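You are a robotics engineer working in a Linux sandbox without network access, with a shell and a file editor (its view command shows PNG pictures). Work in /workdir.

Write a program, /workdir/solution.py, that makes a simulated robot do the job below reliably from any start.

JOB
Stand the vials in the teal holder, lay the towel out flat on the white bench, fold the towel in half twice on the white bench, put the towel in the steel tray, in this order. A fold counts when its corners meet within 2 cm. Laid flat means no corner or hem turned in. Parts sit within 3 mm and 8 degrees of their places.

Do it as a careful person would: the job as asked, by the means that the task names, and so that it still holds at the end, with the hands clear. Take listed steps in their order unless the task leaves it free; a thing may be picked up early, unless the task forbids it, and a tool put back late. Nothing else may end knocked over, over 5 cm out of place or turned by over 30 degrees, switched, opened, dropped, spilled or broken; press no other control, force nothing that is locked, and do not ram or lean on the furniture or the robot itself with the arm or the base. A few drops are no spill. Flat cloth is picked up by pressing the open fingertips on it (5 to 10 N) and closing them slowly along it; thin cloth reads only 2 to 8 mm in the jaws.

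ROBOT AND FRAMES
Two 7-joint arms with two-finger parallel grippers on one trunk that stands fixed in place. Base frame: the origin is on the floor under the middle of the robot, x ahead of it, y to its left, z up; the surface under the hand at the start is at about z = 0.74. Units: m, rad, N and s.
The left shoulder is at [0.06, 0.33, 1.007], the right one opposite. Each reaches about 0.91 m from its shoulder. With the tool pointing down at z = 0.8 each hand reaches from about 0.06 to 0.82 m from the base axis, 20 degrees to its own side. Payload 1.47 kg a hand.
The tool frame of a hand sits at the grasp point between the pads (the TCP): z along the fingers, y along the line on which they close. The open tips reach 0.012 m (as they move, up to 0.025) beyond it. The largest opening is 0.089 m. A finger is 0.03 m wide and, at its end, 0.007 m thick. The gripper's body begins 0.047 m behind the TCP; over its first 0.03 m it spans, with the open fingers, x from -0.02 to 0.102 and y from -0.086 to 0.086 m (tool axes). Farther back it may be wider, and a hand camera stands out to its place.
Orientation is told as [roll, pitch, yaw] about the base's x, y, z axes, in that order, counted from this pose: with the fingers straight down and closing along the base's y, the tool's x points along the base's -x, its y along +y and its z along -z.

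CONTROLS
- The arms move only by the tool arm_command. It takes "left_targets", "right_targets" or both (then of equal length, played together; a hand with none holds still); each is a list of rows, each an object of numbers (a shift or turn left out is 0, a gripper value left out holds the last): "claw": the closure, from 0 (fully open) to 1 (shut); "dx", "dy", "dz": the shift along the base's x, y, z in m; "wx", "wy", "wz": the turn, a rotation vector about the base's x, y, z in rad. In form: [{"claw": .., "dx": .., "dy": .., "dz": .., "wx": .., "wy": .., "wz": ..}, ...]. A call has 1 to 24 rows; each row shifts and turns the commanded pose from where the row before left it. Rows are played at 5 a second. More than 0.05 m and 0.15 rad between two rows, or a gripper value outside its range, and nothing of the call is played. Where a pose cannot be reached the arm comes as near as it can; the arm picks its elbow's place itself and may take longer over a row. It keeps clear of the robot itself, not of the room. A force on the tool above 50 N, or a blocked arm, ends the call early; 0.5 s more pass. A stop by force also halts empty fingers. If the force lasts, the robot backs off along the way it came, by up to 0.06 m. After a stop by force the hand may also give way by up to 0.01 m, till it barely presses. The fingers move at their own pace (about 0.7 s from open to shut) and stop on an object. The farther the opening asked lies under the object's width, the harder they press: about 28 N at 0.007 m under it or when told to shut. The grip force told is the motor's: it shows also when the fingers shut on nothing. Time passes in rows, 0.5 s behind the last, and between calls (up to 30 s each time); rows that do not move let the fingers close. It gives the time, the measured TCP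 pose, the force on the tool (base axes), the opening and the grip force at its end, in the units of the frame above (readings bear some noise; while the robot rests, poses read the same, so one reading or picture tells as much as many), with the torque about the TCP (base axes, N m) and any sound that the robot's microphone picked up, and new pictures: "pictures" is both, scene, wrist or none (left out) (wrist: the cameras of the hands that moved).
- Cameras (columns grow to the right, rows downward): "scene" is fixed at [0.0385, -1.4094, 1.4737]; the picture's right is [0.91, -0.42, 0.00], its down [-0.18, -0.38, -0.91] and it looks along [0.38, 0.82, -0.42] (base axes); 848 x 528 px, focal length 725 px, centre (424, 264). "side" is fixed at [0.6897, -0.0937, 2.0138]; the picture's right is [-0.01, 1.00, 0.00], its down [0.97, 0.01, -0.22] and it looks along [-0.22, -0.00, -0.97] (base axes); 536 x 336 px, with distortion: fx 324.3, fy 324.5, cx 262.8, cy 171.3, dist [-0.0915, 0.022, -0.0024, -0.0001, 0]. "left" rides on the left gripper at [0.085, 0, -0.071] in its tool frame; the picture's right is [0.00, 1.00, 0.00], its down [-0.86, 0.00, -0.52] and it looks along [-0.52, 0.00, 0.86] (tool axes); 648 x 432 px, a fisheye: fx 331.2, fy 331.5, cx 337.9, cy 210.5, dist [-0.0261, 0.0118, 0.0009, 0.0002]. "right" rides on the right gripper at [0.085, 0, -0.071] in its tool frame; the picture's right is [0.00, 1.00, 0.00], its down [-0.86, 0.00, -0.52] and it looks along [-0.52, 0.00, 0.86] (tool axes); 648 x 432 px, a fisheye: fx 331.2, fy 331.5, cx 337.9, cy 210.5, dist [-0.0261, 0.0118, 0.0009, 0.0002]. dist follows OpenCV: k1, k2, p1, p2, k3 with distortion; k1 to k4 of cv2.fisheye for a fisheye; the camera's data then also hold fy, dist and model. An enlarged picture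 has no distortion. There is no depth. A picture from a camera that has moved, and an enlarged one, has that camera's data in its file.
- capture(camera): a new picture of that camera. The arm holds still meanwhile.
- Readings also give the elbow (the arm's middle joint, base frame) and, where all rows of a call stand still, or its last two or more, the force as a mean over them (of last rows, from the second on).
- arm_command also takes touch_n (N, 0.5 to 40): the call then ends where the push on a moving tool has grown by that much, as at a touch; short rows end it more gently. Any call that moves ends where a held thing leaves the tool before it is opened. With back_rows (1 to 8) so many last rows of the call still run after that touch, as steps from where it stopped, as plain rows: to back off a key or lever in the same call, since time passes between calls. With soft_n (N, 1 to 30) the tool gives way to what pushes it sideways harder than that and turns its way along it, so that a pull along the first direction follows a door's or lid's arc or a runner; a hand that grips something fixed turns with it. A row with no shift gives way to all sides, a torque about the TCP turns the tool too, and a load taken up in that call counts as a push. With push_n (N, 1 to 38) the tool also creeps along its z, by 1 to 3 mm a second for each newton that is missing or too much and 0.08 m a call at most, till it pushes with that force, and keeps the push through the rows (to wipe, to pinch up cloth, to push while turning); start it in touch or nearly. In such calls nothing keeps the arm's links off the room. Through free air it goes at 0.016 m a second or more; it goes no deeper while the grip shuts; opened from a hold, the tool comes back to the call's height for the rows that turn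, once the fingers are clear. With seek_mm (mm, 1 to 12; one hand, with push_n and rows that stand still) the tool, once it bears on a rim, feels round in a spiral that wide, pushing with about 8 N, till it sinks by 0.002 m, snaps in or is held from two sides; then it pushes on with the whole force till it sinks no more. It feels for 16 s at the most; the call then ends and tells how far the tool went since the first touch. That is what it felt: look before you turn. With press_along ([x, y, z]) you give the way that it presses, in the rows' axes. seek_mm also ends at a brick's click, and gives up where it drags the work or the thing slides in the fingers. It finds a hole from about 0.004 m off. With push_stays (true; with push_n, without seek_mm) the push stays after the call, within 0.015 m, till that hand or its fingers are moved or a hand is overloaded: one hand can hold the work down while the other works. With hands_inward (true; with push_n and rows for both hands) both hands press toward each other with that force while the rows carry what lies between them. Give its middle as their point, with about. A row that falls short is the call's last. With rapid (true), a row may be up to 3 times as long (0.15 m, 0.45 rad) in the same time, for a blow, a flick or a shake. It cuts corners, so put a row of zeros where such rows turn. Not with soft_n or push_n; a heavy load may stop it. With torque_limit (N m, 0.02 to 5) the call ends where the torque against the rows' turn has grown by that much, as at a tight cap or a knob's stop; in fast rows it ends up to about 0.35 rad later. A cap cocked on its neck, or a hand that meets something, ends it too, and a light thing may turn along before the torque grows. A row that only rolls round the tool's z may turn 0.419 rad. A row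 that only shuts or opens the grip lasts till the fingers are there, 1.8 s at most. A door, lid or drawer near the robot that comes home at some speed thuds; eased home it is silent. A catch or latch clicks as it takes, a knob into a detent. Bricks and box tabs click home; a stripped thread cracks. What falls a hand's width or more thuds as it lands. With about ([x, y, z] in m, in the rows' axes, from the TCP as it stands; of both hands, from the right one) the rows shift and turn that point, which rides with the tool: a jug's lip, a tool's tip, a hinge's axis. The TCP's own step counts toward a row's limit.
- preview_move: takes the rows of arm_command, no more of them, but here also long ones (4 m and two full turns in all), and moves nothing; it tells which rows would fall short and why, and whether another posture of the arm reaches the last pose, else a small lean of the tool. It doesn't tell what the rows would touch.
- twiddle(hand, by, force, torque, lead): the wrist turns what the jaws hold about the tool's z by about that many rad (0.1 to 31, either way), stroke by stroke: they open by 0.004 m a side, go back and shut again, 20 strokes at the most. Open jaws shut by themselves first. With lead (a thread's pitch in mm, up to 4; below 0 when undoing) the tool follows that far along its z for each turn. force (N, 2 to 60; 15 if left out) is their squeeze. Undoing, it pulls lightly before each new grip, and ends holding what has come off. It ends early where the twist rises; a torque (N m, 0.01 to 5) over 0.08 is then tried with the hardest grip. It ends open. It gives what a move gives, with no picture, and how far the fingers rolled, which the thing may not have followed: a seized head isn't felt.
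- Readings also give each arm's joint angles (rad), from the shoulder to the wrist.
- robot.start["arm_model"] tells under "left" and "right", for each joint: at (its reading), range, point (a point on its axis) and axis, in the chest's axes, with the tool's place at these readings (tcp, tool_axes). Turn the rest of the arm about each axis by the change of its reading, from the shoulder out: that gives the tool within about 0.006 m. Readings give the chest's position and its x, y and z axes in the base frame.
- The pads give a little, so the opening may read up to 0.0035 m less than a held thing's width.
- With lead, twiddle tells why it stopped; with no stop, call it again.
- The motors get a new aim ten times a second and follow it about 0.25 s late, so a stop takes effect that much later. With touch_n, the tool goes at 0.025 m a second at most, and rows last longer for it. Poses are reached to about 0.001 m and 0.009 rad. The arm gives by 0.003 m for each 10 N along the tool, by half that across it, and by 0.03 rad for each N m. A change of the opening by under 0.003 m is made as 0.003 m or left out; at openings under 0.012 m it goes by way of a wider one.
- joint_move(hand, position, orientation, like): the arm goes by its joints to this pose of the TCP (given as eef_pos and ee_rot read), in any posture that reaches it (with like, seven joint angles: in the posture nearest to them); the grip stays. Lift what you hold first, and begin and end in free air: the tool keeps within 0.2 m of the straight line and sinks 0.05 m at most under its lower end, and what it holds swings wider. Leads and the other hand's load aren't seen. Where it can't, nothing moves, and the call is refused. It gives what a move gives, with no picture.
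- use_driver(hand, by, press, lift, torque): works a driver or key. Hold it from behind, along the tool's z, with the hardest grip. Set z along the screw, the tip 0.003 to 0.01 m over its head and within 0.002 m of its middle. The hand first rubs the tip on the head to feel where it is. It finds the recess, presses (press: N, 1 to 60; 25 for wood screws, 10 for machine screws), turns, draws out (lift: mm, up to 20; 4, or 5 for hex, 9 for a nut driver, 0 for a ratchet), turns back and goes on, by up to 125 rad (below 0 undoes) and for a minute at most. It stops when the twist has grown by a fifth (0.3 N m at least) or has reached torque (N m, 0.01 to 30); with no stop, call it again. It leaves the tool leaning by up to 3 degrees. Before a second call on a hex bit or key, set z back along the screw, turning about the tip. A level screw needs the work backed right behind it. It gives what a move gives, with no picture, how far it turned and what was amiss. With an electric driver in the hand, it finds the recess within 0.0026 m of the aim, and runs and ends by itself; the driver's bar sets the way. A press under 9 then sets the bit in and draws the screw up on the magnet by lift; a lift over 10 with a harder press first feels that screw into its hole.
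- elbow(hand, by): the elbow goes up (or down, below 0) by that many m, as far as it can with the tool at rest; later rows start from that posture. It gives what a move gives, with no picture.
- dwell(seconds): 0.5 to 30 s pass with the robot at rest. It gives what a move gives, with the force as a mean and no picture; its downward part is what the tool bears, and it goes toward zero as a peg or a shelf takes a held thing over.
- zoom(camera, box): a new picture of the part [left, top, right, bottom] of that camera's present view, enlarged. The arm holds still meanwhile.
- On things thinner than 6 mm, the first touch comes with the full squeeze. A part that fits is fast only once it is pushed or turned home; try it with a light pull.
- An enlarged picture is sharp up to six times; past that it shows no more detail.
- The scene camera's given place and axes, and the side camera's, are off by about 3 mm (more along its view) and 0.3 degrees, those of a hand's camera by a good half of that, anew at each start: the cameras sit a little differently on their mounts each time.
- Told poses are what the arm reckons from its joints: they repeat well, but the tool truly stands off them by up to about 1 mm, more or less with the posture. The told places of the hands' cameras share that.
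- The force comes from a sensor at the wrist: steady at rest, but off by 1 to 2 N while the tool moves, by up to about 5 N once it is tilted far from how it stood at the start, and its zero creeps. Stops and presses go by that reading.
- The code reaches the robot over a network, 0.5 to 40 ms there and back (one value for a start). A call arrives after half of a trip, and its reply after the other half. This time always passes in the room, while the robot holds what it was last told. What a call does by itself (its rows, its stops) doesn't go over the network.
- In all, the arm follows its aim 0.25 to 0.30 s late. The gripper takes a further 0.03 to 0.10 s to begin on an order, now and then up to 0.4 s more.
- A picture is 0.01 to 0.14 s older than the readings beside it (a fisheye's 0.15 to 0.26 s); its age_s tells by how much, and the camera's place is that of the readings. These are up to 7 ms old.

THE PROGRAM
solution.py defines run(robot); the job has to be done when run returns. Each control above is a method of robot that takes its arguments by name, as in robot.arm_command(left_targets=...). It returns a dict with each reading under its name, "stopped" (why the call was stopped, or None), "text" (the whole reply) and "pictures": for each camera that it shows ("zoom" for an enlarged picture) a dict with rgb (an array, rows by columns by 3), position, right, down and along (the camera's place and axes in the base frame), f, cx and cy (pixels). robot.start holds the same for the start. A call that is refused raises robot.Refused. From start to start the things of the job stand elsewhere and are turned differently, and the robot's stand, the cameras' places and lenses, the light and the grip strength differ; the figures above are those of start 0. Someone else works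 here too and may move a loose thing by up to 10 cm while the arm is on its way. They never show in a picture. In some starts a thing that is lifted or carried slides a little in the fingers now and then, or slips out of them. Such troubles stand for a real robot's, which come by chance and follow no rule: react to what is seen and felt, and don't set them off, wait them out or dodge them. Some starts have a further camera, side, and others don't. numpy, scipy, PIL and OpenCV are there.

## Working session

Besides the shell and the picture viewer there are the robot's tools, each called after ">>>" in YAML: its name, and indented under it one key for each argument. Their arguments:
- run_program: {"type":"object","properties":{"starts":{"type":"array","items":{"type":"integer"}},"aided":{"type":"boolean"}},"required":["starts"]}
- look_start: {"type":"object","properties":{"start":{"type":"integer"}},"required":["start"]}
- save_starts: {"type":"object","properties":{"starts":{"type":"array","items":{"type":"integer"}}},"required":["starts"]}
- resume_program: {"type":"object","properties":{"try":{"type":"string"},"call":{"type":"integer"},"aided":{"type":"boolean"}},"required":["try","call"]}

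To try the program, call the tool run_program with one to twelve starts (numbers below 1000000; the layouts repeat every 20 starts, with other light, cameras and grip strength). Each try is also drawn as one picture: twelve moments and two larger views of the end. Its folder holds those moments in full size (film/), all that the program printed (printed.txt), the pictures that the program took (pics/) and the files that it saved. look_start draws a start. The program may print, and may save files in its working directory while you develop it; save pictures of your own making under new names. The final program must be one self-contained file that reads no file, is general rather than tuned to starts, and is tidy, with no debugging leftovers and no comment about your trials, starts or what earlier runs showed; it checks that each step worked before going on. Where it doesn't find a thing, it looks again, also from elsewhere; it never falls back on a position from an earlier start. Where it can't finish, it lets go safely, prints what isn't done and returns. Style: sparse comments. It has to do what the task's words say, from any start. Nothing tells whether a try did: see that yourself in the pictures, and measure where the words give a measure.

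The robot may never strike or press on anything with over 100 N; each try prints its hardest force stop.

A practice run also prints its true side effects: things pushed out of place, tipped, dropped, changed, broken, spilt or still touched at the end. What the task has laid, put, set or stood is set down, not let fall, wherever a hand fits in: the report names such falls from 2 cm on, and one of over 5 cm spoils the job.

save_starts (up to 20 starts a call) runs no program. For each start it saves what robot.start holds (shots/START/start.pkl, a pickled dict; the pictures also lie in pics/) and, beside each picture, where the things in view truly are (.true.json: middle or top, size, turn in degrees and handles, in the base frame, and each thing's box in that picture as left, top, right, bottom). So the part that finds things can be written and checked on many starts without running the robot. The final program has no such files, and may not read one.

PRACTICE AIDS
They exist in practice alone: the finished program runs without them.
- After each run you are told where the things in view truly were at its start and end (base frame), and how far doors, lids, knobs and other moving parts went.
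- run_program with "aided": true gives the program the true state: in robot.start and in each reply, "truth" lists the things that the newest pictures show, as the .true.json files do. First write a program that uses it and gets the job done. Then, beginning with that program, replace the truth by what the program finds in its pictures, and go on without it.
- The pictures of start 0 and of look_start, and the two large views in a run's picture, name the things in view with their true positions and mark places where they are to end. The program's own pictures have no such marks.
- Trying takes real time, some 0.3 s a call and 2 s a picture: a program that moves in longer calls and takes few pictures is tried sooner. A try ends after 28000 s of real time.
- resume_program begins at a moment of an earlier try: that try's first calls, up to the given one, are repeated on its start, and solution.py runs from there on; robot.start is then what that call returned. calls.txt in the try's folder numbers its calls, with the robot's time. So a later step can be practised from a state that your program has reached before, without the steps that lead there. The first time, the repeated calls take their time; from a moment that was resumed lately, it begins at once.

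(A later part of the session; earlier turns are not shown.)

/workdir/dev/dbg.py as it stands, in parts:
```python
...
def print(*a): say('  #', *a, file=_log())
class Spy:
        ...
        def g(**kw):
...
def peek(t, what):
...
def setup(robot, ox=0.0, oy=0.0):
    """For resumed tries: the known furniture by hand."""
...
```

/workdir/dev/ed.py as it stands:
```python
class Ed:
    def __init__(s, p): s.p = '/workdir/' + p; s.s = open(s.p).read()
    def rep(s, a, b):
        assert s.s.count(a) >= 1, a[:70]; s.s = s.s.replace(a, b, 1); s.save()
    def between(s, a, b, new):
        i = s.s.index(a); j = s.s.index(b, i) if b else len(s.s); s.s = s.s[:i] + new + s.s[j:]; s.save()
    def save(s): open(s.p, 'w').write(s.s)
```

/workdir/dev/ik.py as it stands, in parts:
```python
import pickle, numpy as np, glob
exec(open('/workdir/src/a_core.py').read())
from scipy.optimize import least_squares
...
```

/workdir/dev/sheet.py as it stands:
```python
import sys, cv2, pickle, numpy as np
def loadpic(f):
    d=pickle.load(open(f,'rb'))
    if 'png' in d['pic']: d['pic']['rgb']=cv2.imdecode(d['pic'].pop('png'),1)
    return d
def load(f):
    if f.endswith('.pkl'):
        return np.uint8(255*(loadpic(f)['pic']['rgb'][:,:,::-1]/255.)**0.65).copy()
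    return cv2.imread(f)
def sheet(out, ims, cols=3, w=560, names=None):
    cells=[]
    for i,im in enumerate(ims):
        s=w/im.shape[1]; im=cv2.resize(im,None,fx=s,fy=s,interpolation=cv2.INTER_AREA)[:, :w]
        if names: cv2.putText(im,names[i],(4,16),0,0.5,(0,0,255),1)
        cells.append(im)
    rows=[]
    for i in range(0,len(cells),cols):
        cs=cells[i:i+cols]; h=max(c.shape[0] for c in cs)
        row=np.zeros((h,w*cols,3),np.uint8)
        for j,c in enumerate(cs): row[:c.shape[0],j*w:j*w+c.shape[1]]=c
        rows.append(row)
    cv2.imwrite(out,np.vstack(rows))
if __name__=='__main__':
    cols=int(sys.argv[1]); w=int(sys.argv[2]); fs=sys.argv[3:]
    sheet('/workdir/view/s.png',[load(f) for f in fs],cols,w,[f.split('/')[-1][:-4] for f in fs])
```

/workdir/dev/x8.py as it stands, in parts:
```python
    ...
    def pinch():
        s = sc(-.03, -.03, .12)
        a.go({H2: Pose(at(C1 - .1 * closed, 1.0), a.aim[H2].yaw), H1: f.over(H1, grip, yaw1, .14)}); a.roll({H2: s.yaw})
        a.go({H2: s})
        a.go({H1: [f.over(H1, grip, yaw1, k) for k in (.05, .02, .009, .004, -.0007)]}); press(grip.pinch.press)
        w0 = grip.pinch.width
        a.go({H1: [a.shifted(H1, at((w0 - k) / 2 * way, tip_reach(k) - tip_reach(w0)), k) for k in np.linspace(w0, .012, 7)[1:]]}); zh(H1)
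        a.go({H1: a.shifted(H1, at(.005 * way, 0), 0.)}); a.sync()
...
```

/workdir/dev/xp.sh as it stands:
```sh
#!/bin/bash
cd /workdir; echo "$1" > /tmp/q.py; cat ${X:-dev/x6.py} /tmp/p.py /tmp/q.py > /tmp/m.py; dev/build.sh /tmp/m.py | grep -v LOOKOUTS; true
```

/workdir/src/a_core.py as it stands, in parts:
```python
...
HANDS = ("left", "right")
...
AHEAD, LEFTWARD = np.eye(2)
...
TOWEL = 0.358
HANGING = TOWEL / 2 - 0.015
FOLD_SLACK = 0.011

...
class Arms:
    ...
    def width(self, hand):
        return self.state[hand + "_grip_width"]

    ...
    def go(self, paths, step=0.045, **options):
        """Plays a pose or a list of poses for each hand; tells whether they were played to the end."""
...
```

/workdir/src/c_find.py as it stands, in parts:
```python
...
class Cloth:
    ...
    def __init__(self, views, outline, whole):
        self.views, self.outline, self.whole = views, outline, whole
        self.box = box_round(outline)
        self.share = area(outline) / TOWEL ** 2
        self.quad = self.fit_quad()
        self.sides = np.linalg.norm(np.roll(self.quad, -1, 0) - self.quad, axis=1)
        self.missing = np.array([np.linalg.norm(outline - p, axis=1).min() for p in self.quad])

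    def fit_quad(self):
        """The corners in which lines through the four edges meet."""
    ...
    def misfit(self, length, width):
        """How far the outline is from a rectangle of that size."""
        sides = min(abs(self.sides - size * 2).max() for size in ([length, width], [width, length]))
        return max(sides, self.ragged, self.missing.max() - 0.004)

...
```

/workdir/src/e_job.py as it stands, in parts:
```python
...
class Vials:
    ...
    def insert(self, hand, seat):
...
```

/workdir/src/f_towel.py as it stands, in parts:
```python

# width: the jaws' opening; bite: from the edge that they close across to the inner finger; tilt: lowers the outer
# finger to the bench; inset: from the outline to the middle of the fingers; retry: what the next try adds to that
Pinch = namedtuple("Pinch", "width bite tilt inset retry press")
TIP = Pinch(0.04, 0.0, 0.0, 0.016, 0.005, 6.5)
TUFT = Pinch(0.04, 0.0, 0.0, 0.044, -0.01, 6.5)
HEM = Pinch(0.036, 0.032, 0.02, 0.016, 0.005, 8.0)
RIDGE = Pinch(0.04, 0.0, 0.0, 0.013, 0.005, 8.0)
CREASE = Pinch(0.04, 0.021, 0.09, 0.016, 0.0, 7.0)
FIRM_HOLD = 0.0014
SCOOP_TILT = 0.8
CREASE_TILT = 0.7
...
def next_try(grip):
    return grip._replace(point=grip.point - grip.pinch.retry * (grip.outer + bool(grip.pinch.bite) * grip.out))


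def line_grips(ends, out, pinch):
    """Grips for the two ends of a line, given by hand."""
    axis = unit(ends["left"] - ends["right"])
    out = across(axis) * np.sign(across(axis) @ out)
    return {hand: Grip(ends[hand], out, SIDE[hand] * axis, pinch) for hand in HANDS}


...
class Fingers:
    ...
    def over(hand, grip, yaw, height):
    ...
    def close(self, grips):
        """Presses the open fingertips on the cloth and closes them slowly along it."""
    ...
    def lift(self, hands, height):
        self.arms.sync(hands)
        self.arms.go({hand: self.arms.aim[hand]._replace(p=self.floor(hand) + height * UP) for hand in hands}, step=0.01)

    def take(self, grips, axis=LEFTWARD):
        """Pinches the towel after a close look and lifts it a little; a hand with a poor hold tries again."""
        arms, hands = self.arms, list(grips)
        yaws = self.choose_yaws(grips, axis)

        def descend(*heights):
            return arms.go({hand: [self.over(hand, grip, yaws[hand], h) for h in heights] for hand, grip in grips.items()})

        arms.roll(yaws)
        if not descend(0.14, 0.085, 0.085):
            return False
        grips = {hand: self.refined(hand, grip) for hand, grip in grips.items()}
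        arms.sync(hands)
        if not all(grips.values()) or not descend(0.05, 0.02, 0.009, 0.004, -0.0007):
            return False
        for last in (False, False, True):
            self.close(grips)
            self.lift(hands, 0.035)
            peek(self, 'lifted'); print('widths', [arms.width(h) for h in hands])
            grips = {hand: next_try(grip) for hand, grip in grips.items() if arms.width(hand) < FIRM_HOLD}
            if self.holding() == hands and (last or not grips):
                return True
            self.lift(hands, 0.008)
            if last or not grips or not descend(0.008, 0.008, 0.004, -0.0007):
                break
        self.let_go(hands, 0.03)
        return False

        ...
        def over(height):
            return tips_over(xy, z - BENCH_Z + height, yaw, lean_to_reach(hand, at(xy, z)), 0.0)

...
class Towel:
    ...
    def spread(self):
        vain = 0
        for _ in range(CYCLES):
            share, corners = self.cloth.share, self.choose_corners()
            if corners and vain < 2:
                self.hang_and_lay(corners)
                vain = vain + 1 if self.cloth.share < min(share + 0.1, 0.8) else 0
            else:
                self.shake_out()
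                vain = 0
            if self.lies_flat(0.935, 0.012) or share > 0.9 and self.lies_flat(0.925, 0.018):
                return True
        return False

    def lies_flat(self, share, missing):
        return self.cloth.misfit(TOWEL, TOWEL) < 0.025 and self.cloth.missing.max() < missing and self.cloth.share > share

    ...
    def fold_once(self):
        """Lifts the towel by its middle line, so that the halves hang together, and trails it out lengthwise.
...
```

```bash
cd /workdir && python3 - <<'E'
import re, glob, numpy as np
for d in sorted(glob.glob('runs/069*') + glob.glob('runs/070*') + glob.glob('runs/080*')):
    L = open(d + '/log.txt').read()
    if '== fold_once' not in L: continue
    f = L.split('== fold_once')[1].split('== fold_again')[0]
    lines = f.split('# widths')[0].strip().split('\n')[-5:]
    out = ''
    for h in 'LR':
        out += ' |'
        for l in lines:
            m = re.search(h + r' n\d+ (\S+) r\S+ F(\S+) w(\S+) g(\d+)', l); F = eval(m[2])
            out += ' %4.1f/%4.1f w%4.1f' % (F[0], F[2], float(m[3]) * 1e3) if l is not lines[-1] else ' -> %.1f g%2s' % (float(m[3]) * 1e3, m[4])
    print(d[-3:], out, eval(re.findall(r' d (\[.*?\])', f)[-1])[:2])
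E
```

```text
444  | -1.2/ 8.4 w40.1 -1.1/ 8.7 w20.9 -0.4/ 8.8 w 9.1 -0.3/ 8.0 w 2.9 -> 2.9 g11 | -0.8/ 7.1 w40.1 -0.2/ 7.9 w22.8 -0.4/ 7.5 w12.7 -0.7/ 7.7 w 2.4 -> 2.4 g28 [2, 6]
449  | -1.2/ 8.0 w40.4 -1.0/ 9.9 w24.4 -0.7/ 9.0 w12.0  0.7/ 7.9 w 2.8 -> 2.8 g 4 | -1.9/ 8.2 w40.4 -0.8/ 9.3 w23.6 -0.9/ 8.9 w12.0 -1.3/ 8.6 w 2.8 -> 2.8 g 8 [7, 9]
450  | -1.1/ 8.0 w40.0  0.3/ 9.0 w22.7 -1.0/ 9.4 w10.5  1.5/ 7.6 w 2.7 -> 2.7 g 9 | -1.5/ 7.8 w40.5 -1.0/ 9.5 w22.4  0.1/ 8.2 w12.4 -0.6/ 8.4 w 3.5 -> 2.4 g28 [6, 13]
451  | -1.6/ 8.5 w40.9 -1.1/ 9.7 w25.2 -1.0/ 9.6 w11.9 -1.7/ 9.6 w 3.2 -> 2.8 g 3 | -0.6/ 7.6 w39.5 -0.6/ 8.7 w25.2 -0.2/ 8.5 w10.9 -1.9/ 9.3 w 2.8 -> 2.8 g 6 [3, 5]
452  | -1.9/ 8.7 w40.5 -0.6/ 9.4 w23.5 -0.1/ 9.0 w10.7  0.4/ 8.1 w 3.2 -> 2.7 g 7 | -1.7/ 8.6 w40.5 -0.9/ 9.2 w21.5 -1.3/10.1 w11.5 -1.6/ 9.5 w 2.7 -> 2.7 g10 [7, 17]
453  | -1.0/ 8.3 w39.5 -0.1/ 9.5 w22.8 -0.5/ 9.3 w13.1  1.0/ 7.1 w 2.5 -> 2.5 g28 | -1.8/ 8.6 w40.5 -1.6/10.5 w22.8 -0.7/11.4 w13.1 -0.9/ 9.6 w 3.2 -> 2.9 g 3 [5, 6]
454  | -1.5/ 8.5 w40.0 -0.4/10.2 w24.8  0.4/ 9.5 w12.5 -0.4/10.2 w 2.9 -> 2.9 g 7 | -1.3/ 8.2 w39.7 -0.6/ 9.7 w24.0 -0.4/ 9.1 w11.5  1.4/ 6.5 w 2.9 -> 2.9 g 7 [4, 5]
456  | -1.8/ 8.2 w40.5 -0.8/ 9.5 w21.6  0.5/ 8.7 w11.6  0.7/ 8.1 w 2.7 -> 2.7 g 3 | -1.2/ 7.3 w40.8 -0.2/ 8.5 w21.3 -0.7/ 9.0 w11.6 -0.5/ 8.2 w 2.7 -> 2.7 g 7 [5, 7]
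457  | -1.8/ 8.1 w40.8 -1.4/10.0 w24.8  0.2/ 8.9 w12.4  0.4/ 8.1 w 4.8 -> 2.4 g28 | -1.2/ 8.0 w40.8 -0.9/ 9.9 w24.4  0.3/ 8.4 w12.0 -0.6/ 8.7 w 3.6 -> 2.4 g28 [3, 5]
458  | -1.2/ 8.6 w40.7 -1.3/10.4 w25.3 -1.2/ 9.7 w11.7  0.9/ 8.4 w 2.9 -> 2.9 g 9 | -1.4/ 8.4 w40.7 -0.5/ 9.6 w25.3  0.1/ 8.8 w12.1 -1.8/10.1 w 3.3 -> 2.9 g 6 [4, 7]
459  | -1.8/ 7.8 w40.8 -1.2/ 9.7 w24.4 -1.3/ 9.0 w12.3  1.1/ 7.4 w 4.4 -> 2.3 g22 | -0.8/ 6.7 w40.0 -0.7/ 8.4 w23.7 -0.4/ 7.5 w11.6 -0.8/ 7.4 w 3.2 -> 2.9 g 4 [5, 7]
460  | -1.8/ 8.0 w40.0 -1.5/10.7 w21.6 -0.4/ 9.2 w11.9  0.1/ 8.4 w 4.3 -> 2.5 g20 | -1.4/ 7.5 w40.3 -1.0/ 9.7 w21.6 -0.2/ 8.5 w11.9 -1.2/ 8.9 w 3.2 -> 2.9 g 3 [1, 2]
461  | -1.6/ 8.5 w39.8 -0.7/ 9.1 w20.7 -1.3/10.0 w10.9 -1.0/ 9.3 w 2.7 -> 2.7 g 8 | -1.0/ 7.8 w40.6 -0.6/ 9.6 w21.5 -0.6/ 9.2 w12.1  0.2/ 7.8 w 2.7 -> 2.7 g 5 [8, 21]
462  | -1.4/ 8.3 w40.1 -1.2/10.3 w23.1  0.2/10.7 w11.6 -0.6/ 9.5 w 2.7 -> 2.7 g11 | -1.3/ 7.8 w40.1 -1.4/ 9.5 w22.4 -1.1/10.6 w12.9 -1.0/ 8.8 w 4.4 -> 2.4 g28 [6, 8]
464  | -2.2/ 8.2 w39.9 -0.8/ 9.5 w25.2 -1.5/ 9.1 w12.4 -1.3/ 9.1 w 2.7 -> 2.7 g 6 | -1.2/ 8.0 w40.5 -0.6/ 9.2 w24.8 -0.3/ 8.8 w12.4 -1.2/ 8.8 w 4.4 -> 2.4 g28 [5, 16]
465  | -1.3/ 7.4 w39.6 -0.2/ 8.1 w25.2 -0.3/ 7.8 w12.0 -1.5/ 8.8 w 2.8 -> 2.8 g 5 | -1.3/ 7.8 w40.0 -0.5/ 9.0 w22.8 -0.9/ 9.6 w13.2 -1.4/ 9.1 w 2.8 -> 2.8 g 5 [4, 8]
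466  | -1.0/ 7.5 w40.1 -0.7/ 9.0 w25.3 -0.9/ 8.9 w12.7 -1.3/ 8.8 w 2.5 -> 2.5 g28 | -0.3/ 6.7 w40.1 -1.1/ 9.3 w24.3 -0.3/ 9.9 w12.3 -1.4/ 8.7 w 2.9 -> 2.9 g 5 [5, 6]
471  | -1.0/ 7.0 w40.3 -0.2/ 8.0 w22.5  0.1/ 7.6 w12.8 -1.1/ 7.8 w 4.0 -> 2.3 g28 | -1.7/ 7.2 w40.3 -1.2/ 9.0 w23.1 -0.8/ 7.9 w10.5 -1.5/ 7.7 w 2.7 -> 2.7 g13 [4, 8]
475  | -0.1/ 6.8 w39.9  0.3/ 8.0 w22.9  0.2/ 7.7 w13.2  0.3/ 7.3 w 2.7 -> 2.7 g13 | -1.8/ 8.8 w40.3 -1.3/10.6 w23.1 -1.1/10.1 w10.7 -0.1/ 8.2 w 2.7 -> 2.7 g 6 [4, 5]
491  | -1.2/ 7.7 w40.0 -1.5/ 9.6 w23.9 -0.3/ 8.5 w12.9  0.4/ 7.5 w 2.8 -> 2.8 g10 | -1.4/ 7.4 w40.0 -0.8/ 9.0 w23.2 -0.5/ 8.2 w10.3 -0.5/ 7.5 w 2.8 -> 2.8 g 4 [3, 24]
495  | -1.2/ 7.1 w40.3 -0.9/ 8.6 w24.8 -1.0/ 8.4 w13.3 -1.0/ 8.2 w 3.7 -> 2.5 g28 | -0.5/ 7.0 w40.0 -1.0/ 9.5 w24.8 -0.5/ 9.9 w12.4 -0.8/ 8.4 w 3.1 -> 2.5 g28 [2, 6]
500  | -1.5/ 7.3 w39.7 -1.2/ 8.7 w23.2 -0.4/ 7.9 w11.1  0.1/ 7.2 w 2.7 -> 2.7 g12 | -1.6/ 7.8 w40.0 -1.4/10.1 w24.0 -0.4/ 9.3 w12.4 -1.9/ 8.9 w 2.7 -> 2.7 g12 [5, 6]
501  | -1.4/ 7.2 w39.6 -1.6/ 9.2 w23.7 -1.3/ 8.4 w11.5  0.9/ 6.5 w 2.8 -> 2.8 g 9 | -2.1/ 8.2 w40.0 -0.9/ 9.0 w22.8 -1.0/ 9.1 w13.1  1.0/ 6.9 w 2.3 -> 2.3 g24 [3, 5]
502  | -1.3/ 8.8 w40.4 -0.5/ 9.9 w23.6 -1.1/ 9.8 w11.2  0.9/ 8.5 w 2.8 -> 2.8 g 5 | -1.2/ 7.6 w40.4 -0.8/ 9.1 w22.8 -1.2/ 8.6 w13.2 -0.9/ 7.7 w 5.2 -> 2.4 g22 [4, 10]
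504  | -0.9/ 6.9 w40.3 -1.1/ 8.1 w23.9 -0.6/ 8.0 w11.5  0.9/ 6.2 w 2.8 -> 2.8 g 7 | -1.2/ 8.2 w40.0 -0.7/ 8.3 w24.8 -0.5/ 9.0 w10.9 -0.2/ 7.9 w 2.8 -> 2.8 g 4 [3, 10]
506  | -1.7/ 7.5 w40.3 -1.5/ 9.2 w24.8 -1.5/ 8.8 w13.0  0.9/ 7.2 w 2.5 -> 2.5 g23 | -1.2/ 7.1 w40.0 -1.1/ 8.8 w23.8 -0.8/ 8.0 w11.9 -1.5/ 8.0 w 2.9 -> 2.9 g 5 [2, 5]
508  | -0.8/ 7.4 w39.6 -1.1/ 9.2 w23.9 -0.1/ 7.6 w12.4  0.0/ 8.8 w 5.9 -> 2.3 g 5 | -1.9/ 8.0 w40.0 -2.1/ 9.9 w23.9 -2.5/10.1 w11.5 -1.8/ 8.7 w 2.9 -> 2.9 g 6 [4, 5]
511  | -1.5/ 7.6 w40.5 -1.0/ 9.3 w22.7  0.2/ 8.7 w11.9 -0.1/ 8.0 w 2.7 -> 2.7 g 5 | -1.5/ 8.7 w40.5  0.1/10.3 w23.2  0.3/ 9.4 w10.8  1.0/ 8.6 w 2.7 -> 2.7 g12 [2, 12]
515  | -1.8/ 8.0 w39.9 -1.7/ 8.9 w24.1 -0.6/ 8.3 w11.6  0.4/ 7.2 w 2.6 -> 2.6 g 7 | -0.3/ 6.7 w39.6 -0.9/ 7.5 w23.1 -1.2/ 8.8 w11.9 -1.1/ 8.4 w 2.6 -> 2.6 g 5 [3, 4]
519  | -1.3/ 7.7 w39.5 -0.7/ 9.0 w22.4 -1.3/ 9.3 w12.7 -1.5/ 8.8 w 2.9 -> 2.9 g 5 | -1.6/ 9.1 w40.9 -1.5/ 9.7 w21.3 -0.5/ 9.3 w11.6 -0.5/ 8.2 w 2.9 -> 2.9 g 7 [4, 8]
524  | -1.4/ 8.5 w40.7  0.7/ 9.1 w21.1  0.5/ 8.9 w11.7  1.3/ 8.2 w 2.9 -> 2.9 g 6 | -1.3/ 6.9 w39.6 -0.6/ 8.2 w22.4 -0.8/ 7.8 w12.3 -0.7/ 7.7 w 2.4 -> 2.4 g28 [5, 5]
531  | -1.6/ 7.1 w40.3 -1.1/ 9.3 w21.2 -0.5/ 7.9 w 9.5  1.0/ 7.2 w 2.9 -> 2.9 g 9 | -1.7/ 7.2 w40.0 -1.1/ 8.2 w20.9 -0.8/ 8.5 w11.2 -1.9/12.3 w 3.2 -> 2.0 g28 [11, 36]
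539  | -1.1/ 7.9 w39.9 -1.0/10.0 w20.5 -0.3/ 9.4 w 9.6  0.4/ 8.1 w 2.6 -> 2.6 g11 | -1.2/ 8.0 w40.3 -0.9/ 9.7 w21.5 -0.8/ 8.6 w11.6 -1.6/ 8.9 w 2.6 -> 2.6 g 4 [6, 9]
```

```bash
cd /workdir && python3 - <<'E'
import sys; sys.path.insert(0, 'dev')
from ed import Ed
e = Ed('src/f_towel.py')
e.between("# width: the jaws'", "SCOOP_TILT =", '''# width: the jaws' opening; bite: from the edge that they close across to the inner finger; tilt: lowers the outer
# finger to the bench; inset: from the outline to the middle of the fingers; retry: what the next try adds to that;
# press: the force on the bench; firm: the least that a good hold reads in the jaws
Pinch = namedtuple("Pinch", "width bite tilt inset retry press firm")
TIP = Pinch(0.04, 0.0, 0.0, 0.016, 0.005, 6.5, 0.0014)
TUFT = Pinch(0.04, 0.0, 0.0, 0.044, -0.01, 6.5, 0.0014)
HEM = Pinch(0.036, 0.032, 0.02, 0.016, 0.005, 8.0, 0.0014)
RIDGE = Pinch(0.04, 0.0, 0.0, 0.013, 0.001, 8.0, 0.00215)
CREASE = Pinch(0.04, 0.021, 0.09, 0.016, 0.0, 7.0, 0.0014)
''')
e.rep("arms.width(hand) < FIRM_HOLD", "arms.width(hand) < grip.pinch.firm")
e.rep("self.lies_flat(0.935, 0.012) or share > 0.9 and self.lies_flat(0.925, 0.018)", "self.lies_flat(0.935, 0.008) or share > 0.9 and self.lies_flat(0.925, 0.012)")
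e.rep('''    def lies_flat(self, share, missing):
        return self.cloth.misfit(TOWEL, TOWEL) < 0.025 and self.cloth.missing.max() < missing and self.cloth.share > share''',
'''    def lies_flat(self, share, flaw):
        return self.cloth.misfit(TOWEL, TOWEL) < 0.025 and self.cloth.flaw < flaw and self.cloth.share > share''')
e = Ed('src/c_find.py')
e.rep('''for p in self.quad])
''', '''for p in self.quad])
        self.flaw = max(self.ragged, self.missing.max() - 0.004)
''')
e.rep("max(sides, self.ragged, self.missing.max() - 0.004)", "max(sides, self.flaw)")
e = Ed('src/a_core.py'); e.rep('FOLD_SLACK = 0.011', 'FOLD_SLACK = 0.015')
E
cat > dev/x21.py <<'E'

def run(robot):
    global PEEK
    r, a, b, t = setup(robot, .15, .05); PEEK = ('lifted',)
    f = t.fingers
    def pinch_up(size, grips, axis):
        self = f; arms = a; hands = list(HANDS)
        grips = line_grips({'left': np.array([.5326, .1476]), 'right': np.array([.5423 + DX, -.2083])}, AHEAD, RIDGE)
        yaws = {h: a.aim[h].yaw for h in HANDS}
        def descend(*heights):
            return arms.go({hand: [self.over(hand, grip, yaws[hand], h) for h in heights] for hand, grip in grips.items()})
        peek(f, 'lifted')
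        grips = {'right': next_try(grips['right'])}
        self.lift(hands, 0.008); descend(0.008, 0.008, 0.004, -0.0007); peek(f, 'lifted')
        self.close(grips); self.lift(hands, 0.035); peek(f, 'lifted')
        return True
    t.pinch_up = pinch_up
    t.fold_once()
E
echo > /tmp/p.py; X=dev/x21.py dev/xp.sh "DX=0"
```

```text
(no output)
```

>>> resume_program:
  try: "080_start531"
  call: 102
  aided: true

```text
start 531: the program ran to its end; ended at 222 s after 22 calls; force stops 0; side effects: ac towel is still touched; picture: runs/081_start531/film.png
truly, at the start (base frame, m): spore vial middle [0.411, 0.29, 0.774], turned -90.0 degrees; spore vial middle [0.411, 0.245, 0.774], turned -90.0 degrees; spore vial middle [0.411, 0.2, 0.774], turned -90.0 degrees; towel middle [0.623, 0.24, 0.761], its own corners [[0.623, 0.218, 0.741], [0.573, 0.117, 0.75], [0.696, 0.271, 0.741], [0.646, 0.386, 0.741]], 24% lying open; white bench top [0.693, -0.055, 0.74], turned -90.0 degrees; tray top [0.577, -0.365, 0.744], turned -90.0 degrees; funnel lid middle [0.424, 0.675, 0.752], turned -90.0 degrees; funnel lid middle [0.434, 0.76, 0.752], turned -90.0 degrees; funnel lid middle [0.424, 0.845, 0.752], turned -90.0 degrees; guard filter middle [0.549, 0.745, 0.765], turned -90.0 degrees
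truly, at the end (base frame, m): spore vial middle [0.43, -0.322, 0.774], turned -78.0 degrees; spore vial middle [0.43, -0.368, 0.774], turned -89.0 degrees; spore vial middle [0.431, -0.413, 0.774], turned -63.0 degrees; towel middle [0.558, 0.0, 0.743], its own corners [[0.375, 0.074, 0.741], [0.373, 0.059, 0.741], [0.727, 0.096, 0.741], [0.73, 0.095, 0.741]], 49% lying open; white bench top [0.693, -0.055, 0.74], turned -90.0 degrees; tray top [0.574, -0.366, 0.744], turned -89.0 degrees; steel tray middle [0.556, -0.366, 0.76], turned -89.0 degrees
```

```bash
cd /workdir && cut -c1-250 runs/081*/log.txt; python3 dev/sheet.py 4 480 runs/081*/p0*.pkl
```

```text
  # strip place [0.562 0.01 ] [0.9995 0.0302]
1 zoom 3s {'camera': 'left','box': [188,105,488,305]} [[0.387,-0.214,0.741],[0.687,-0.21,0.741],[0.689,0.145,0.741],[0.381,0.141,0.741]] open 0.86 top 0.786
2 zoom 2s {'camera': 'right','box': [188,105,488,305]} [[0.387,-0.214,0.741],[0.687,-0.21,0.741],[0.689,0.145,0.741],[0.381,0.141,0.741]] open 0.86 top 0.786
  #   peek lifted 2 [0.0029, 0.002]
  #   TRUE n2 open 0.86 top 0.786 [[0.387, -0.214, 0.741], [0.687, -0.21, 0.741], [0.689, 0.145, 0.741], [0.381, 0.141, 0.741]] d [300, 308, 355, 355, 466, 469]
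3 arm_command 5s t=187.6 L n3 [0.5336,0.1346,0.7723] r[-0.0,0.0,-1.53] F[-0.1,-0.4,0.1] w0.0029 g9 j7 1.90 R n3 [0.543,-0.1954,0.7731] r[0.01,0.0,-1.55] F[0.0,0.3,0.5] w0.0020 g28 j7 -1.49 
4 arm_command 5s t=189.0 R n4 [0.5424,-0.1935,0.7657] r[0.0,-0.0,-1.55] F[-0.4,-0.5,4.1] w0.0403 g1 j7 -1.49 
5 zoom 2s {'camera': 'left','box': [188,105,488,305]} [[0.388,-0.215,0.741],[0.69,-0.209,0.741],[0.692,0.145,0.741],[0.38,0.139,0.741]] open 0.87 top 0.763
6 zoom 2s {'camera': 'right','box': [188,105,488,305]} [[0.388,-0.215,0.741],[0.69,-0.209,0.741],[0.692,0.145,0.741],[0.38,0.139,0.741]] open 0.87 top 0.763
  #   peek lifted 6 [0.0029, 0.0403]
  #   TRUE n6 open 0.87 top 0.763 [[0.388, -0.215, 0.741], [0.69, -0.209, 0.741], [0.692, 0.145, 0.741], [0.38, 0.139, 0.741]] d [302, 312, 354, 354, 466, 471]
7 arm_command 2s t=190.1 R n1 [0.5426,-0.1935,0.7656] r[0.0,-0.0,-1.55] F[-1.5,-0.6,6.9] w0.0403 g1 j7 -1.49 
8 arm_command 3s t=191.0 R n1 [0.5435,-0.1931,0.7668] r[0.0,0.0,-1.55] F[-1.1,-0.5,8.4] w0.0248 g1 j7 -1.49 
9 arm_command 4s t=192.2 R n1 [0.5441,-0.1928,0.7669] r[0.01,0.0,-1.55] F[-0.8,-0.1,9.6] w0.0115 g1 j7 -1.49 
10 arm_command 25s t=197.7 R n1 [0.5439,-0.193,0.7665] r[0.01,0.0,-1.55] F[-0.5,-0.3,8.7] w0.0032 g5 j7 -1.49 
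11 arm_command 8s t=199.1 L n4 [0.533,0.1347,0.7996] r[-0.0,0.0,-1.54] F[0.0,-0.4,-0.2] w0.0029 g9 j7 1.91 R n4 [0.5415,-0.1938,0.7965] r[0.0,-0.0,-1.55] F[0.0,-0.3,-0.5] w0.0029 g6 j7 -1.46 
12 zoom 2s {'camera': 'left','box': [188,105,488,305]} [[0.406,-0.22,0.741],[0.664,-0.216,0.741],[0.687,0.138,0.741],[0.382,0.134,0.742]] open 0.81 top 0.801
13 zoom 2s {'camera': 'right','box': [188,105,488,305]} [[0.406,-0.22,0.741],[0.664,-0.216,0.741],[0.687,0.138,0.741],[0.382,0.134,0.742]] open 0.81 top 0.801
  #   peek lifted 13 [0.0029, 0.0029]
  #   TRUE n13 open 0.81 top 0.801 [[0.406, -0.22, 0.741], [0.664, -0.216, 0.741], [0.687, 0.138, 0.741], [0.382, 0.134, 0.742]] d [258, 305, 355, 355, 449, 455]
14 arm_command 24s t=204.7 L n24 [0.7147,0.0405,0.9578] r[0.1,0.14,-2.92] F[-0.3,-0.3,-0.4] w0.0029 g8 j7 0.62 R n24 [0.3976,-0.0283,0.9552] r[-0.01,-0.0,-2.94] F[0.1,-0.1,-0.3] w0.0029 g4 j7 0.53 
15 arm_command 6s t=206.4 L n2 [0.7206,0.0171,0.9573] r[0.1,0.2,-3.09] F[-0.1,-0.4,-0.5] w0.0029 g9 j7 0.48 R n2 [0.3956,0.0037,0.9554] r[-0.01,-0.0,-3.11] F[0.1,-0.1,-0.4] w0.0029 g4 j7 0.74 
16 arm_command 3s t=207.1 L n1 [0.722,0.0167,0.9568] r[0.1,0.2,-3.09] F[-0.4,-0.5,-0.3] w0.0029 g9 j7 0.48 R n1 [0.394,0.0039,0.9553] r[-0.01,-0.0,-3.11] F[0.3,-0.2,-0.3] w0.0029 g5 j7 0.75 {'touch_n': 2.5}
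  # apart 0.3320774329331658 [-0.4 -0.5 -0.3] [ 0.3 -0.2 -0.3] 0.0029 0.0029
17 arm_command 25s t=213.3 L n24 [0.7214,-0.0184,0.8328] r[-0.11,0.29,-3.12] F[-0.5,-0.6,-0.3] w0.0029 g9 j7 0.67 R n24 [0.3947,-0.0328,0.8312] r[-0.28,0.0,-3.11] F[1.1,0.1,0.3] w0.0029 g5 j7 0.24 
18 arm_command 9s t=215.1 L n6 [0.7186,-0.0643,0.7714] r[-0.17,0.44,3.14] F[-0.6,-1.4,1.2] w0.0032 g9 j7 0.86 R n6 [0.3963,-0.0798,0.7683] r[-0.43,-0.0,-3.11] F[1.2,-0.2,0.9] w0.0029 g5 j7 -0.46 
19 arm_command 4s t=216.1 R n1 [0.3959,-0.0799,0.7684] r[-0.43,-0.0,-3.11] F[0.7,-0.2,0.8] w0.0140 g0 j7 -0.46 
20 arm_command 7s t=218.2 L n6 [0.7183,-0.0637,0.8799] r[-0.15,0.46,3.14] F[-0.1,-1.0,-0.4] w0.0180 g0 j7 0.80 
21 arm_command 11s t=221.7 L n15 [0.5602,0.1101,1.1396] r[0.0,-0.0,-1.58] F[0.1,-0.4,0.1] w0.0151 g0 j7 1.91 
22 capture 2s {'camera': 'left'} [[0.375,0.074,0.741],[0.373,0.059,0.741],[0.727,0.096,0.741],[0.73,0.095,0.741]] open 0.49 top 0.774
  # strip [array([0.3704, 0.0782]), array([0.7314, 0.0982]), array([ 0.7398, -0.0787])]
  #   TRUE n22 open 0.49 top 0.774 [[0.375, 0.074, 0.741], [0.373, 0.059, 0.741], [0.727, 0.096, 0.741], [0.73, 0.095, 0.741]] d [3, 15, 353, 356, 356, 359]
```

View /workdir/view/s.png

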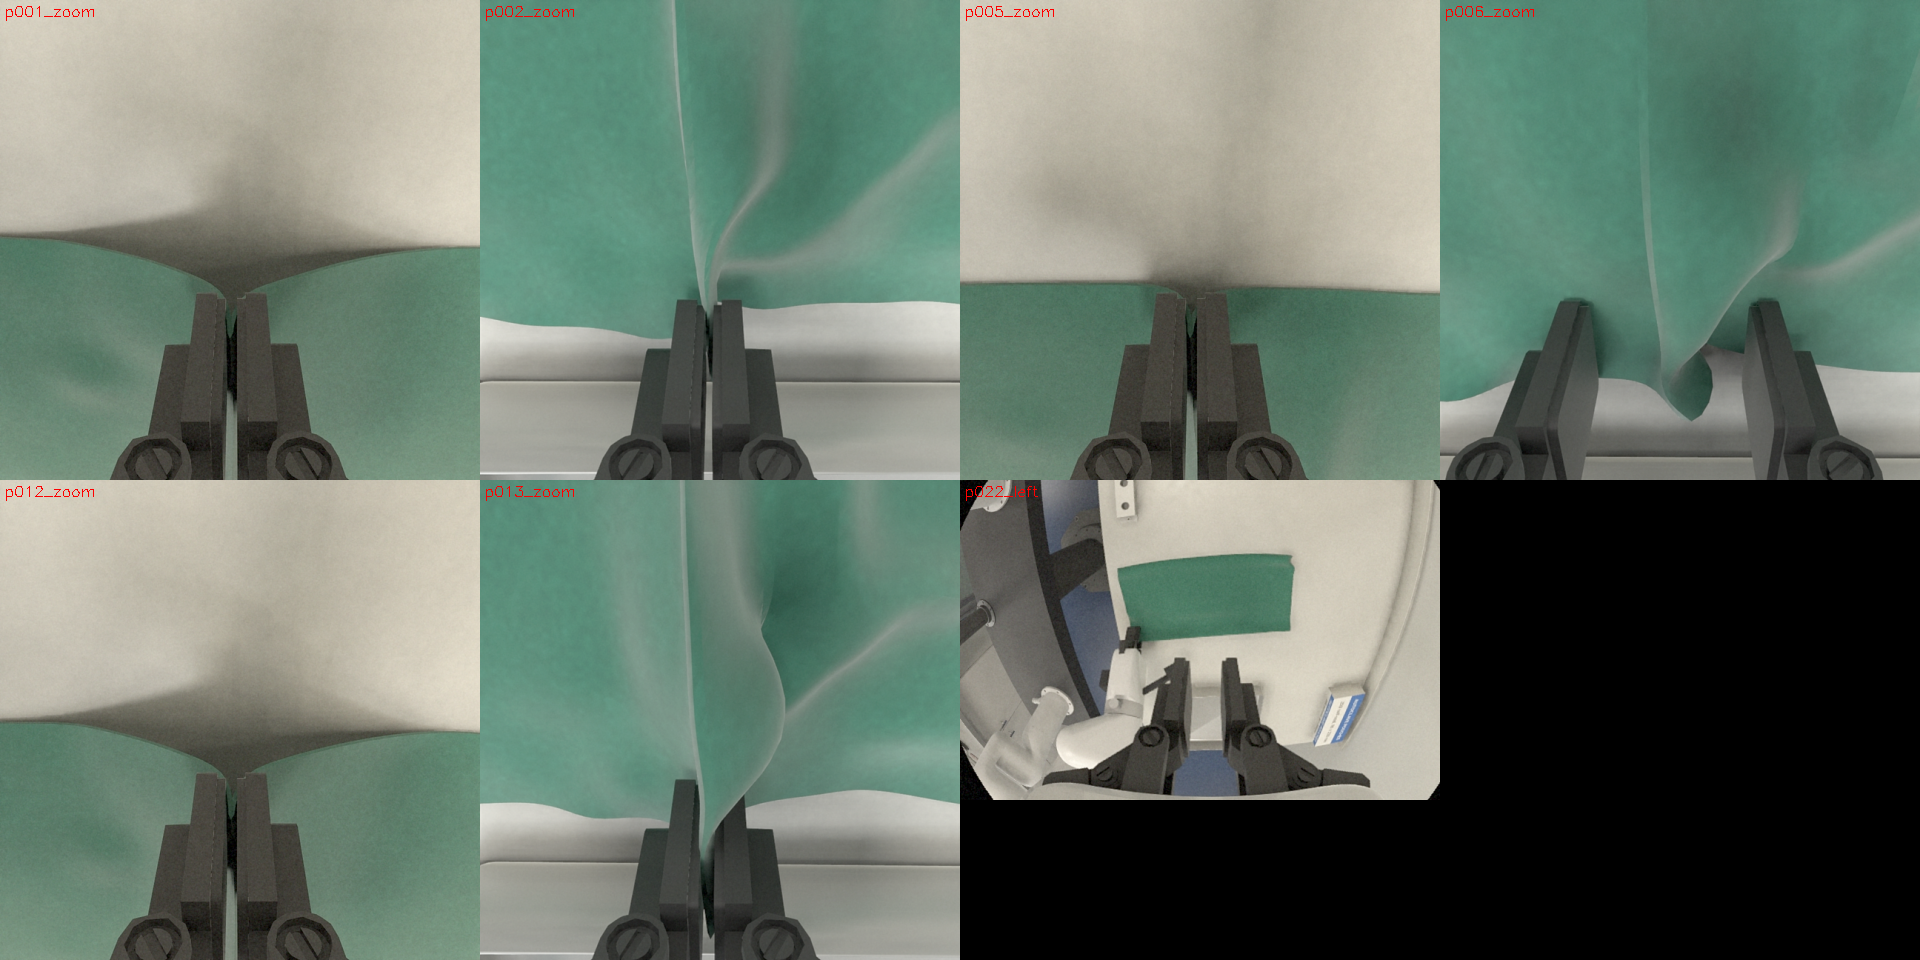

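```bash
cd /workdir && sed -n '1,/== spread/p' runs/080_start515/log.txt | cut -c1-200 | grep -v capture; sed -n '1,/== spread/p' runs/080_start531/log.txt | cut -c1-200 | grep -v capture | sed -n '6,45p'
```

```text
1 arm_command 2s t=2.0 L n7 [0.2999,0.2207,1.1404] r[-0.0,0.15,0.0] F[0.6,0.5,0.0] w0.0165 g0 j7 -2.25 R n7 [0.3001,-0.2199,1.1399] r[0.01,0.15,0.0] F[-0.3,0.1,0.1] w0.0155 g0 j7 -2.74 
  # stock [array([0.4044, 0.2413]), array([0.4058, 0.1969]), array([0.4046, 0.2857])] [array([ 0.4333, -0.4142]), array([ 0.4333, -0.3692]), array([ 0.4333, -0.3242])] 0
4 arm_command 3s t=5.0 L n11 [0.3794,0.6212,1.14] r[-0.0,0.15,1.04] F[0.1,0.0,0.2] w0.0165 g0 j7 -2.24 
5 joint_move 4s t=8.0 L n0 [0.3796,0.62,1.1395] r[0.0,0.15,1.03] F[0.0,0.0,-0.1] w0.0165 g0 j7 -2.86 R n0 [0.3001,-0.2196,1.1398] r[0.0,0.15,0.0] F[0.0,0.1,0.1] w0.0155 g0 j7 -2.74 {'hand': 'left','po
6 arm_command 4s t=11.5 R n15 [0.4058,0.1974,0.878] r[0.0,-0.0,-1.56] F[0.1,0.0,-0.3] w0.0356 g0 j7 -0.45 
  # cap [0.4088 0.199 ] [-0.  0.]
8 arm_command 2s t=12.9 R n4 [0.4093,0.1984,0.8114] r[0.0,0.0,-1.56] F[-0.3,0.2,0.3] w0.0356 g0 j7 -0.43 
9 arm_command 1s t=14.0 R n1 [0.4097,0.198,0.8111] r[0.0,-0.0,-1.56] F[1.2,-0.3,-0.1] w0.0145 g28 j7 -0.43 
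10 arm_command 2s t=15.4 R n4 [0.4091,0.199,0.8591] r[0.0,0.0,-1.56] F[0.0,-0.1,0.0] w0.0145 g28 j7 -0.45 
11 arm_command 5s t=19.9 R n20 [0.4343,-0.4362,0.8588] r[-0.0,0.0,-1.56] F[-0.1,0.1,0.1] w0.0145 g28 j7 -1.84 
  # hole [ 0.4303 -0.4112]
13 arm_command 3s t=21.6 R n4 [0.4298,-0.4125,0.8475] r[0.0,0.01,-1.57] F[0.0,0.0,0.2] w0.0145 g28 j7 -1.79 
14 arm_command 5s t=24.7 R n13 [0.4305,-0.4119,0.8122] r[0.0,-0.0,-1.56] F[0.8,0.3,0.3] w0.0145 g27 j7 -1.80 {'touch_n': 5.0}
  # short [0.0002 0.0005 0.0011]
15 arm_command 1s t=25.6 R n1 [0.4305,-0.4119,0.8121] r[0.0,-0.0,-1.56] F[0.1,0.1,0.2] w0.0360 g0 j7 -1.80 
16 arm_command 1s t=26.8 R n3 [0.4299,-0.4118,0.8726] r[0.0,-0.0,-1.56] F[0.0,0.0,0.3] w0.0360 g0 j7 -1.78 
17 arm_command 3s t=30.9 R n17 [0.4047,0.2405,0.8786] r[0.0,-0.0,-1.56] F[-0.1,-0.1,0.0] w0.0360 g0 j7 -0.41 
  # cap [0.4095 0.2441] [-0.  0.]
19 arm_command 1s t=32.6 R n4 [0.4097,0.2451,0.8109] r[-0.0,-0.0,-1.55] F[-0.2,0.2,0.5] w0.0360 g0 j7 -0.40 
20 arm_command 1s t=33.8 R n1 [0.4101,0.245,0.8109] r[0.0,-0.0,-1.55] F[1.1,0.0,0.2] w0.0145 g28 j7 -0.40 
21 arm_command 2s t=35.1 R n4 [0.409,0.2448,0.8587] r[-0.0,-0.0,-1.55] F[0.0,0.0,0.2] w0.0145 g28 j7 -0.41 
22 arm_command 5s t=39.7 R n20 [0.4338,-0.3884,0.8591] r[-0.0,-0.0,-1.55] F[-0.2,0.3,0.1] w0.0145 g28 j7 -1.74 
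  # hole [ 0.4288 -0.3672]
24 arm_command 1s t=41.3 R n4 [0.4287,-0.3658,0.8474] r[0.0,0.01,-1.56] F[0.0,0.0,0.2] w0.0145 g28 j7 -1.69 
25 arm_command 3s t=44.4 R n13 [0.4295,-0.3664,0.812] r[0.01,-0.01,-1.57] F[0.8,0.3,0.2] w0.0145 g28 j7 -1.66 {'touch_n': 5.0}
  # short [0.0007 0.0001 0.0011]
26 arm_command 1s t=45.5 R n1 [0.4291,-0.3664,0.8117] r[0.01,-0.01,-1.57] F[-0.1,0.0,0.2] w0.0360 g0 j7 -1.66 
27 arm_command 2s t=46.7 R n3 [0.4291,-0.3666,0.8714] r[0.0,-0.0,-1.57] F[0.2,-0.1,0.0] w0.0360 g0 j7 -1.67 
28 arm_command 3s t=50.8 R n17 [0.4046,0.2838,0.878] r[0.0,0.04,-1.56] F[-0.1,0.0,0.3] w0.0360 g0 j7 -0.39 
  # cap [0.4094 0.2884] [-0.0007  0.05  ]
30 arm_command 1s t=52.2 R n4 [0.4096,0.288,0.8109] r[-0.0,0.05,-1.55] F[0.0,-0.1,0.6] w0.0360 g0 j7 -0.40 
31 arm_command 1s t=53.1 R n1 [0.4101,0.2879,0.8111] r[-0.0,0.05,-1.55] F[0.6,-0.1,0.2] w0.0145 g28 j7 -0.40 
32 arm_command 1s t=54.5 R n4 [0.4092,0.2873,0.8587] r[-0.01,0.05,-1.55] F[-0.1,0.0,0.2] w0.0145 g28 j7 -0.41 
33 arm_command 5s t=59.0 R n20 [0.434,-0.3455,0.8589] r[-0.0,0.05,-1.56] F[0.0,-0.1,0.5] w0.0145 g28 j7 -1.72 
  # hole [ 0.4278 -0.3232]
35 arm_command 2s t=60.5 R n4 [0.4279,-0.3233,0.8477] r[0.0,0.05,-1.55] F[-0.1,-0.1,0.4] w0.0145 g28 j7 -1.68 
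36 arm_command 3s t=63.7 R n13 [0.4283,-0.3233,0.8124] r[0.0,0.05,-1.56] F[2.1,-0.4,1.1] w0.0145 g28 j7 -1.66 {'touch_n': 5.0}
  # short [0.0005 0.0003 0.0013]
37 arm_command 1s t=64.6 R n1 [0.4281,-0.3237,0.8112] r[0.0,0.05,-1.56] F[-0.1,0.1,0.5] w0.0360 g0 j7 -1.67 
38 arm_command 1s t=65.8 R n3 [0.4275,-0.3237,0.8717] r[0.0,0.05,-1.56] F[-0.1,0.2,0.2] w0.0360 g0 j7 -1.67 
39 arm_command 2s t=68.9 L n13 [0.3001,0.2206,1.14] r[0.0,0.15,0.01] F[-0.1,0.1,-0.2] w0.0165 g0 j7 -2.91 R n13 [0.2996,-0.2204,1.1398] r[-0.01,0.15,-0.01] F[-0.5,0.0,-0.1] w0.0158 g0 j7 -2.81 
  # stock [] [] 3
42 arm_command 3s t=71.6 L n8 [0.6183,0.3839,1.1403] r[0.0,0.0,0.53] F[-0.1,0.0,0.1] w0.0165 g0 j7 -2.70 R n8 [0.516,-0.0044,1.1395] r[-0.0,0.0,0.19] F[0.4,0.0,0.1] w0.0158 g0 j7 -2.65 
43 arm_command 4s t=74.8 L n13 [0.6182,0.383,1.1396] r[0.0,0.0,-1.57] F[0.2,-0.1,0.2] w0.0165 g0 j7 1.39 R n13 [0.5155,-0.0056,1.1397] r[-0.0,0.0,1.56] F[-0.3,0.1,0.3] w0.0158 g0 j7 2.15 
44 arm_command 1s t=75.7 L n2 [0.6182,0.3832,1.1396] r[0.0,0.0,-1.57] F[0.0,-0.3,0.3] w0.0165 g0 j7 1.38 R n2 [0.516,-0.0055,1.1393] r[-0.0,0.0,1.56] F[-0.3,-0.2,0.2] w0.0158 g0 j7 2.15 
  # cloth share 0.237 whole 1 ragged 0.031 sides [0.171 0.125 0.225 0.187] missing [0.008 0.006 0.003 0.017] quad [[0.645, 0.375], [0.537, 0.243], [0.577, 0.124], [0.772, 0.238]]
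  #   TRUE n46 open 0.24 top 0.813 [[0.623, 0.218, 0.741], [0.573, 0.117, 0.75], [0.696, 0.271, 0.741], [0.646, 0.386, 0.741]] d [90, 113, 125, 170, 197, 279]
  # == spread
7 joint_move 4s t=13.5 L n0 [0.3803,0.6206,1.1396] r[0.0,0.15,1.04] F[-0.2,-0.1,0.0] w0.0157 g0 j7 -2.86 R n0 [0.3001,-0.2196,1.1397] r[0.0,0.15,0.0] F[0.0,-0.4,0.0] w0.0164 g0 j7 -2.58 {'hand': 'left
8 arm_command 3s t=17.1 R n15 [0.4088,0.196,0.8783] r[0.0,0.0,-1.57] F[0.3,-0.1,0.0] w0.0364 g0 j7 -0.55 
  # cap [0.4079 0.1995] [0. 0.]
10 arm_command 1s t=18.5 R n4 [0.4089,0.1999,0.8117] r[0.0,0.0,-1.58] F[-0.1,0.2,0.5] w0.0364 g0 j7 -0.55 
11 arm_command 1s t=19.6 R n1 [0.4088,0.1995,0.8109] r[0.0,-0.0,-1.58] F[0.0,0.0,0.0] w0.0144 g28 j7 -0.55 
12 arm_command 2s t=21.0 R n4 [0.4085,0.1993,0.8591] r[0.0,-0.0,-1.58] F[0.0,-0.1,-0.2] w0.0144 g28 j7 -0.55 
13 arm_command 5s t=25.5 R n20 [0.4372,-0.4336,0.8592] r[-0.0,-0.01,-1.56] F[0.2,-0.3,-0.2] w0.0144 g27 j7 -1.79 
  # hole [ 0.431 -0.411]
15 arm_command 2s t=27.1 R n4 [0.4301,-0.4111,0.8472] r[0.0,0.01,-1.56] F[0.0,-0.1,-0.1] w0.0144 g28 j7 -1.75 
16 arm_command 3s t=30.3 R n13 [0.4322,-0.4108,0.8116] r[0.01,-0.0,-1.56] F[1.8,0.7,1.0] w0.0144 g28 j7 -1.79 {'touch_n': 5.0}
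  # short [0.0012 0.0003 0.0007]
17 arm_command 1s t=31.3 R n1 [0.432,-0.411,0.811] r[0.0,-0.0,-1.56] F[-0.3,-0.2,0.1] w0.0356 g0 j7 -1.79 
18 arm_command 2s t=32.4 R n3 [0.4312,-0.4114,0.8712] r[0.0,-0.0,-1.56] F[-0.3,0.1,-0.2] w0.0356 g0 j7 -1.70 
19 arm_command 3s t=36.3 R n17 [0.4095,0.2412,0.8772] r[-0.0,-0.01,-1.58] F[0.0,-0.2,-0.2] w0.0356 g0 j7 -0.50 
  # cap [0.4077 0.2452] [0. 0.]
21 arm_command 1s t=37.8 R n4 [0.4082,0.245,0.8116] r[0.0,0.0,-1.57] F[-0.2,-0.1,0.1] w0.0356 g0 j7 -0.49 
22 arm_command 1s t=38.9 R n1 [0.4086,0.245,0.8118] r[0.0,0.0,-1.57] F[1.0,-0.3,0.3] w0.0144 g28 j7 -0.49 
23 arm_command 1s t=40.3 R n4 [0.4075,0.2449,0.8602] r[0.0,0.0,-1.57] F[-0.3,-0.1,-0.2] w0.0144 g28 j7 -0.50 
24 arm_command 5s t=45.0 R n20 [0.4358,-0.39,0.8592] r[0.0,0.0,-1.56] F[-0.1,-0.1,-0.1] w0.0144 g28 j7 -1.68 
  # hole [ 0.43   -0.3655]
26 arm_command 2s t=46.6 R n4 [0.4299,-0.3652,0.8485] r[0.0,0.0,-1.56] F[0.0,-0.3,0.1] w0.0144 g28 j7 -1.62 
27 arm_command 3s t=49.7 R n13 [0.4309,-0.366,0.8127] r[0.0,0.0,-1.56] F[1.2,0.0,-0.2] w0.0144 g28 j7 -1.66 {'touch_n': 5.0}
  # short [ 0.0009 -0.0005  0.0009]
28 arm_command 1s t=50.7 R n1 [0.4308,-0.366,0.8127] r[0.0,0.0,-1.56] F[-0.2,-0.1,0.1] w0.0360 g0 j7 -1.66 
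29 arm_command 2s t=51.8 R n3 [0.4303,-0.366,0.8721] r[0.0,0.0,-1.56] F[0.0,-0.1,-0.3] w0.0360 g0 j7 -1.61 
30 arm_command 3s t=55.9 R n17 [0.411,0.2849,0.878] r[0.0,0.05,-1.58] F[0.2,-0.2,0.4] w0.0360 g0 j7 -0.48 
  # cap [0.4086 0.2893] [0.0003 0.05  ]
32 arm_command 1s t=57.3 R n4 [0.409,0.288,0.8106] r[0.0,0.05,-1.58] F[-0.2,-0.3,0.2] w0.0360 g0 j7 -0.47 
33 arm_command 1s t=58.5 R n1 [0.4088,0.2878,0.8101] r[0.0,0.05,-1.58] F[-0.2,-0.2,0.1] w0.0144 g28 j7 -0.47 
34 arm_command 2s t=59.8 R n4 [0.4083,0.2886,0.8584] r[0.0,0.05,-1.58] F[-0.1,-0.2,-0.1] w0.0144 g28 j7 -0.47 
35 arm_command 6s t=64.4 R n20 [0.437,-0.3469,0.8589] r[-0.0,0.05,-1.56] F[0.0,-0.2,0.0] w0.0140 g28 j7 -1.66 
  # hole [ 0.429  -0.3215]
37 arm_command 2s t=66.0 R n4 [0.429,-0.3221,0.8461] r[-0.0,0.05,-1.56] F[0.1,-0.2,0.2] w0.0140 g28 j7 -1.60 
38 arm_command 3s t=68.0 R n12 [0.4292,-0.3231,0.8297] r[0.0,0.05,-1.56] F[0.2,0.2,0.5] w0.0140 g27 j7 -1.62 {'touch_n': 5.0} !! stopped in row 7 (right hand): the force on the tool changed by as much
  # short [ 0.0002 -0.0002  0.0196]
39 arm_command 3s t=70.1 R n8 [0.4292,-0.3228,0.8114] r[0.0,0.05,-1.56] F[1.5,0.9,0.5] w0.0140 g28 j7 -1.65 {'touch_n': 5.0}
  # short [0.0002 0.0001 0.0013]
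40 arm_command 2s t=71.1 R n1 [0.4284,-0.323,0.8106] r[0.0,0.05,-1.56] F[0.0,-0.2,0.1] w0.0356 g0 j7 -1.65 
41 arm_command 1s t=72.2 R n3 [0.4292,-0.323,0.8719] r[0.01,0.05,-1.56] F[0.0,-0.1,0.3] w0.0356 g0 j7 -1.59 
42 arm_command 4s t=75.4 L n13 [0.2995,0.2189,1.14] r[0.01,0.15,0.0] F[0.0,0.0,0.3] w0.0157 g0 j7 -2.91 R n13 [0.2992,-0.2195,1.1397] r[-0.0,0.14,-0.0] F[-0.2,-0.5,0.0] w0.0157 g0 j7 -2.64 
```

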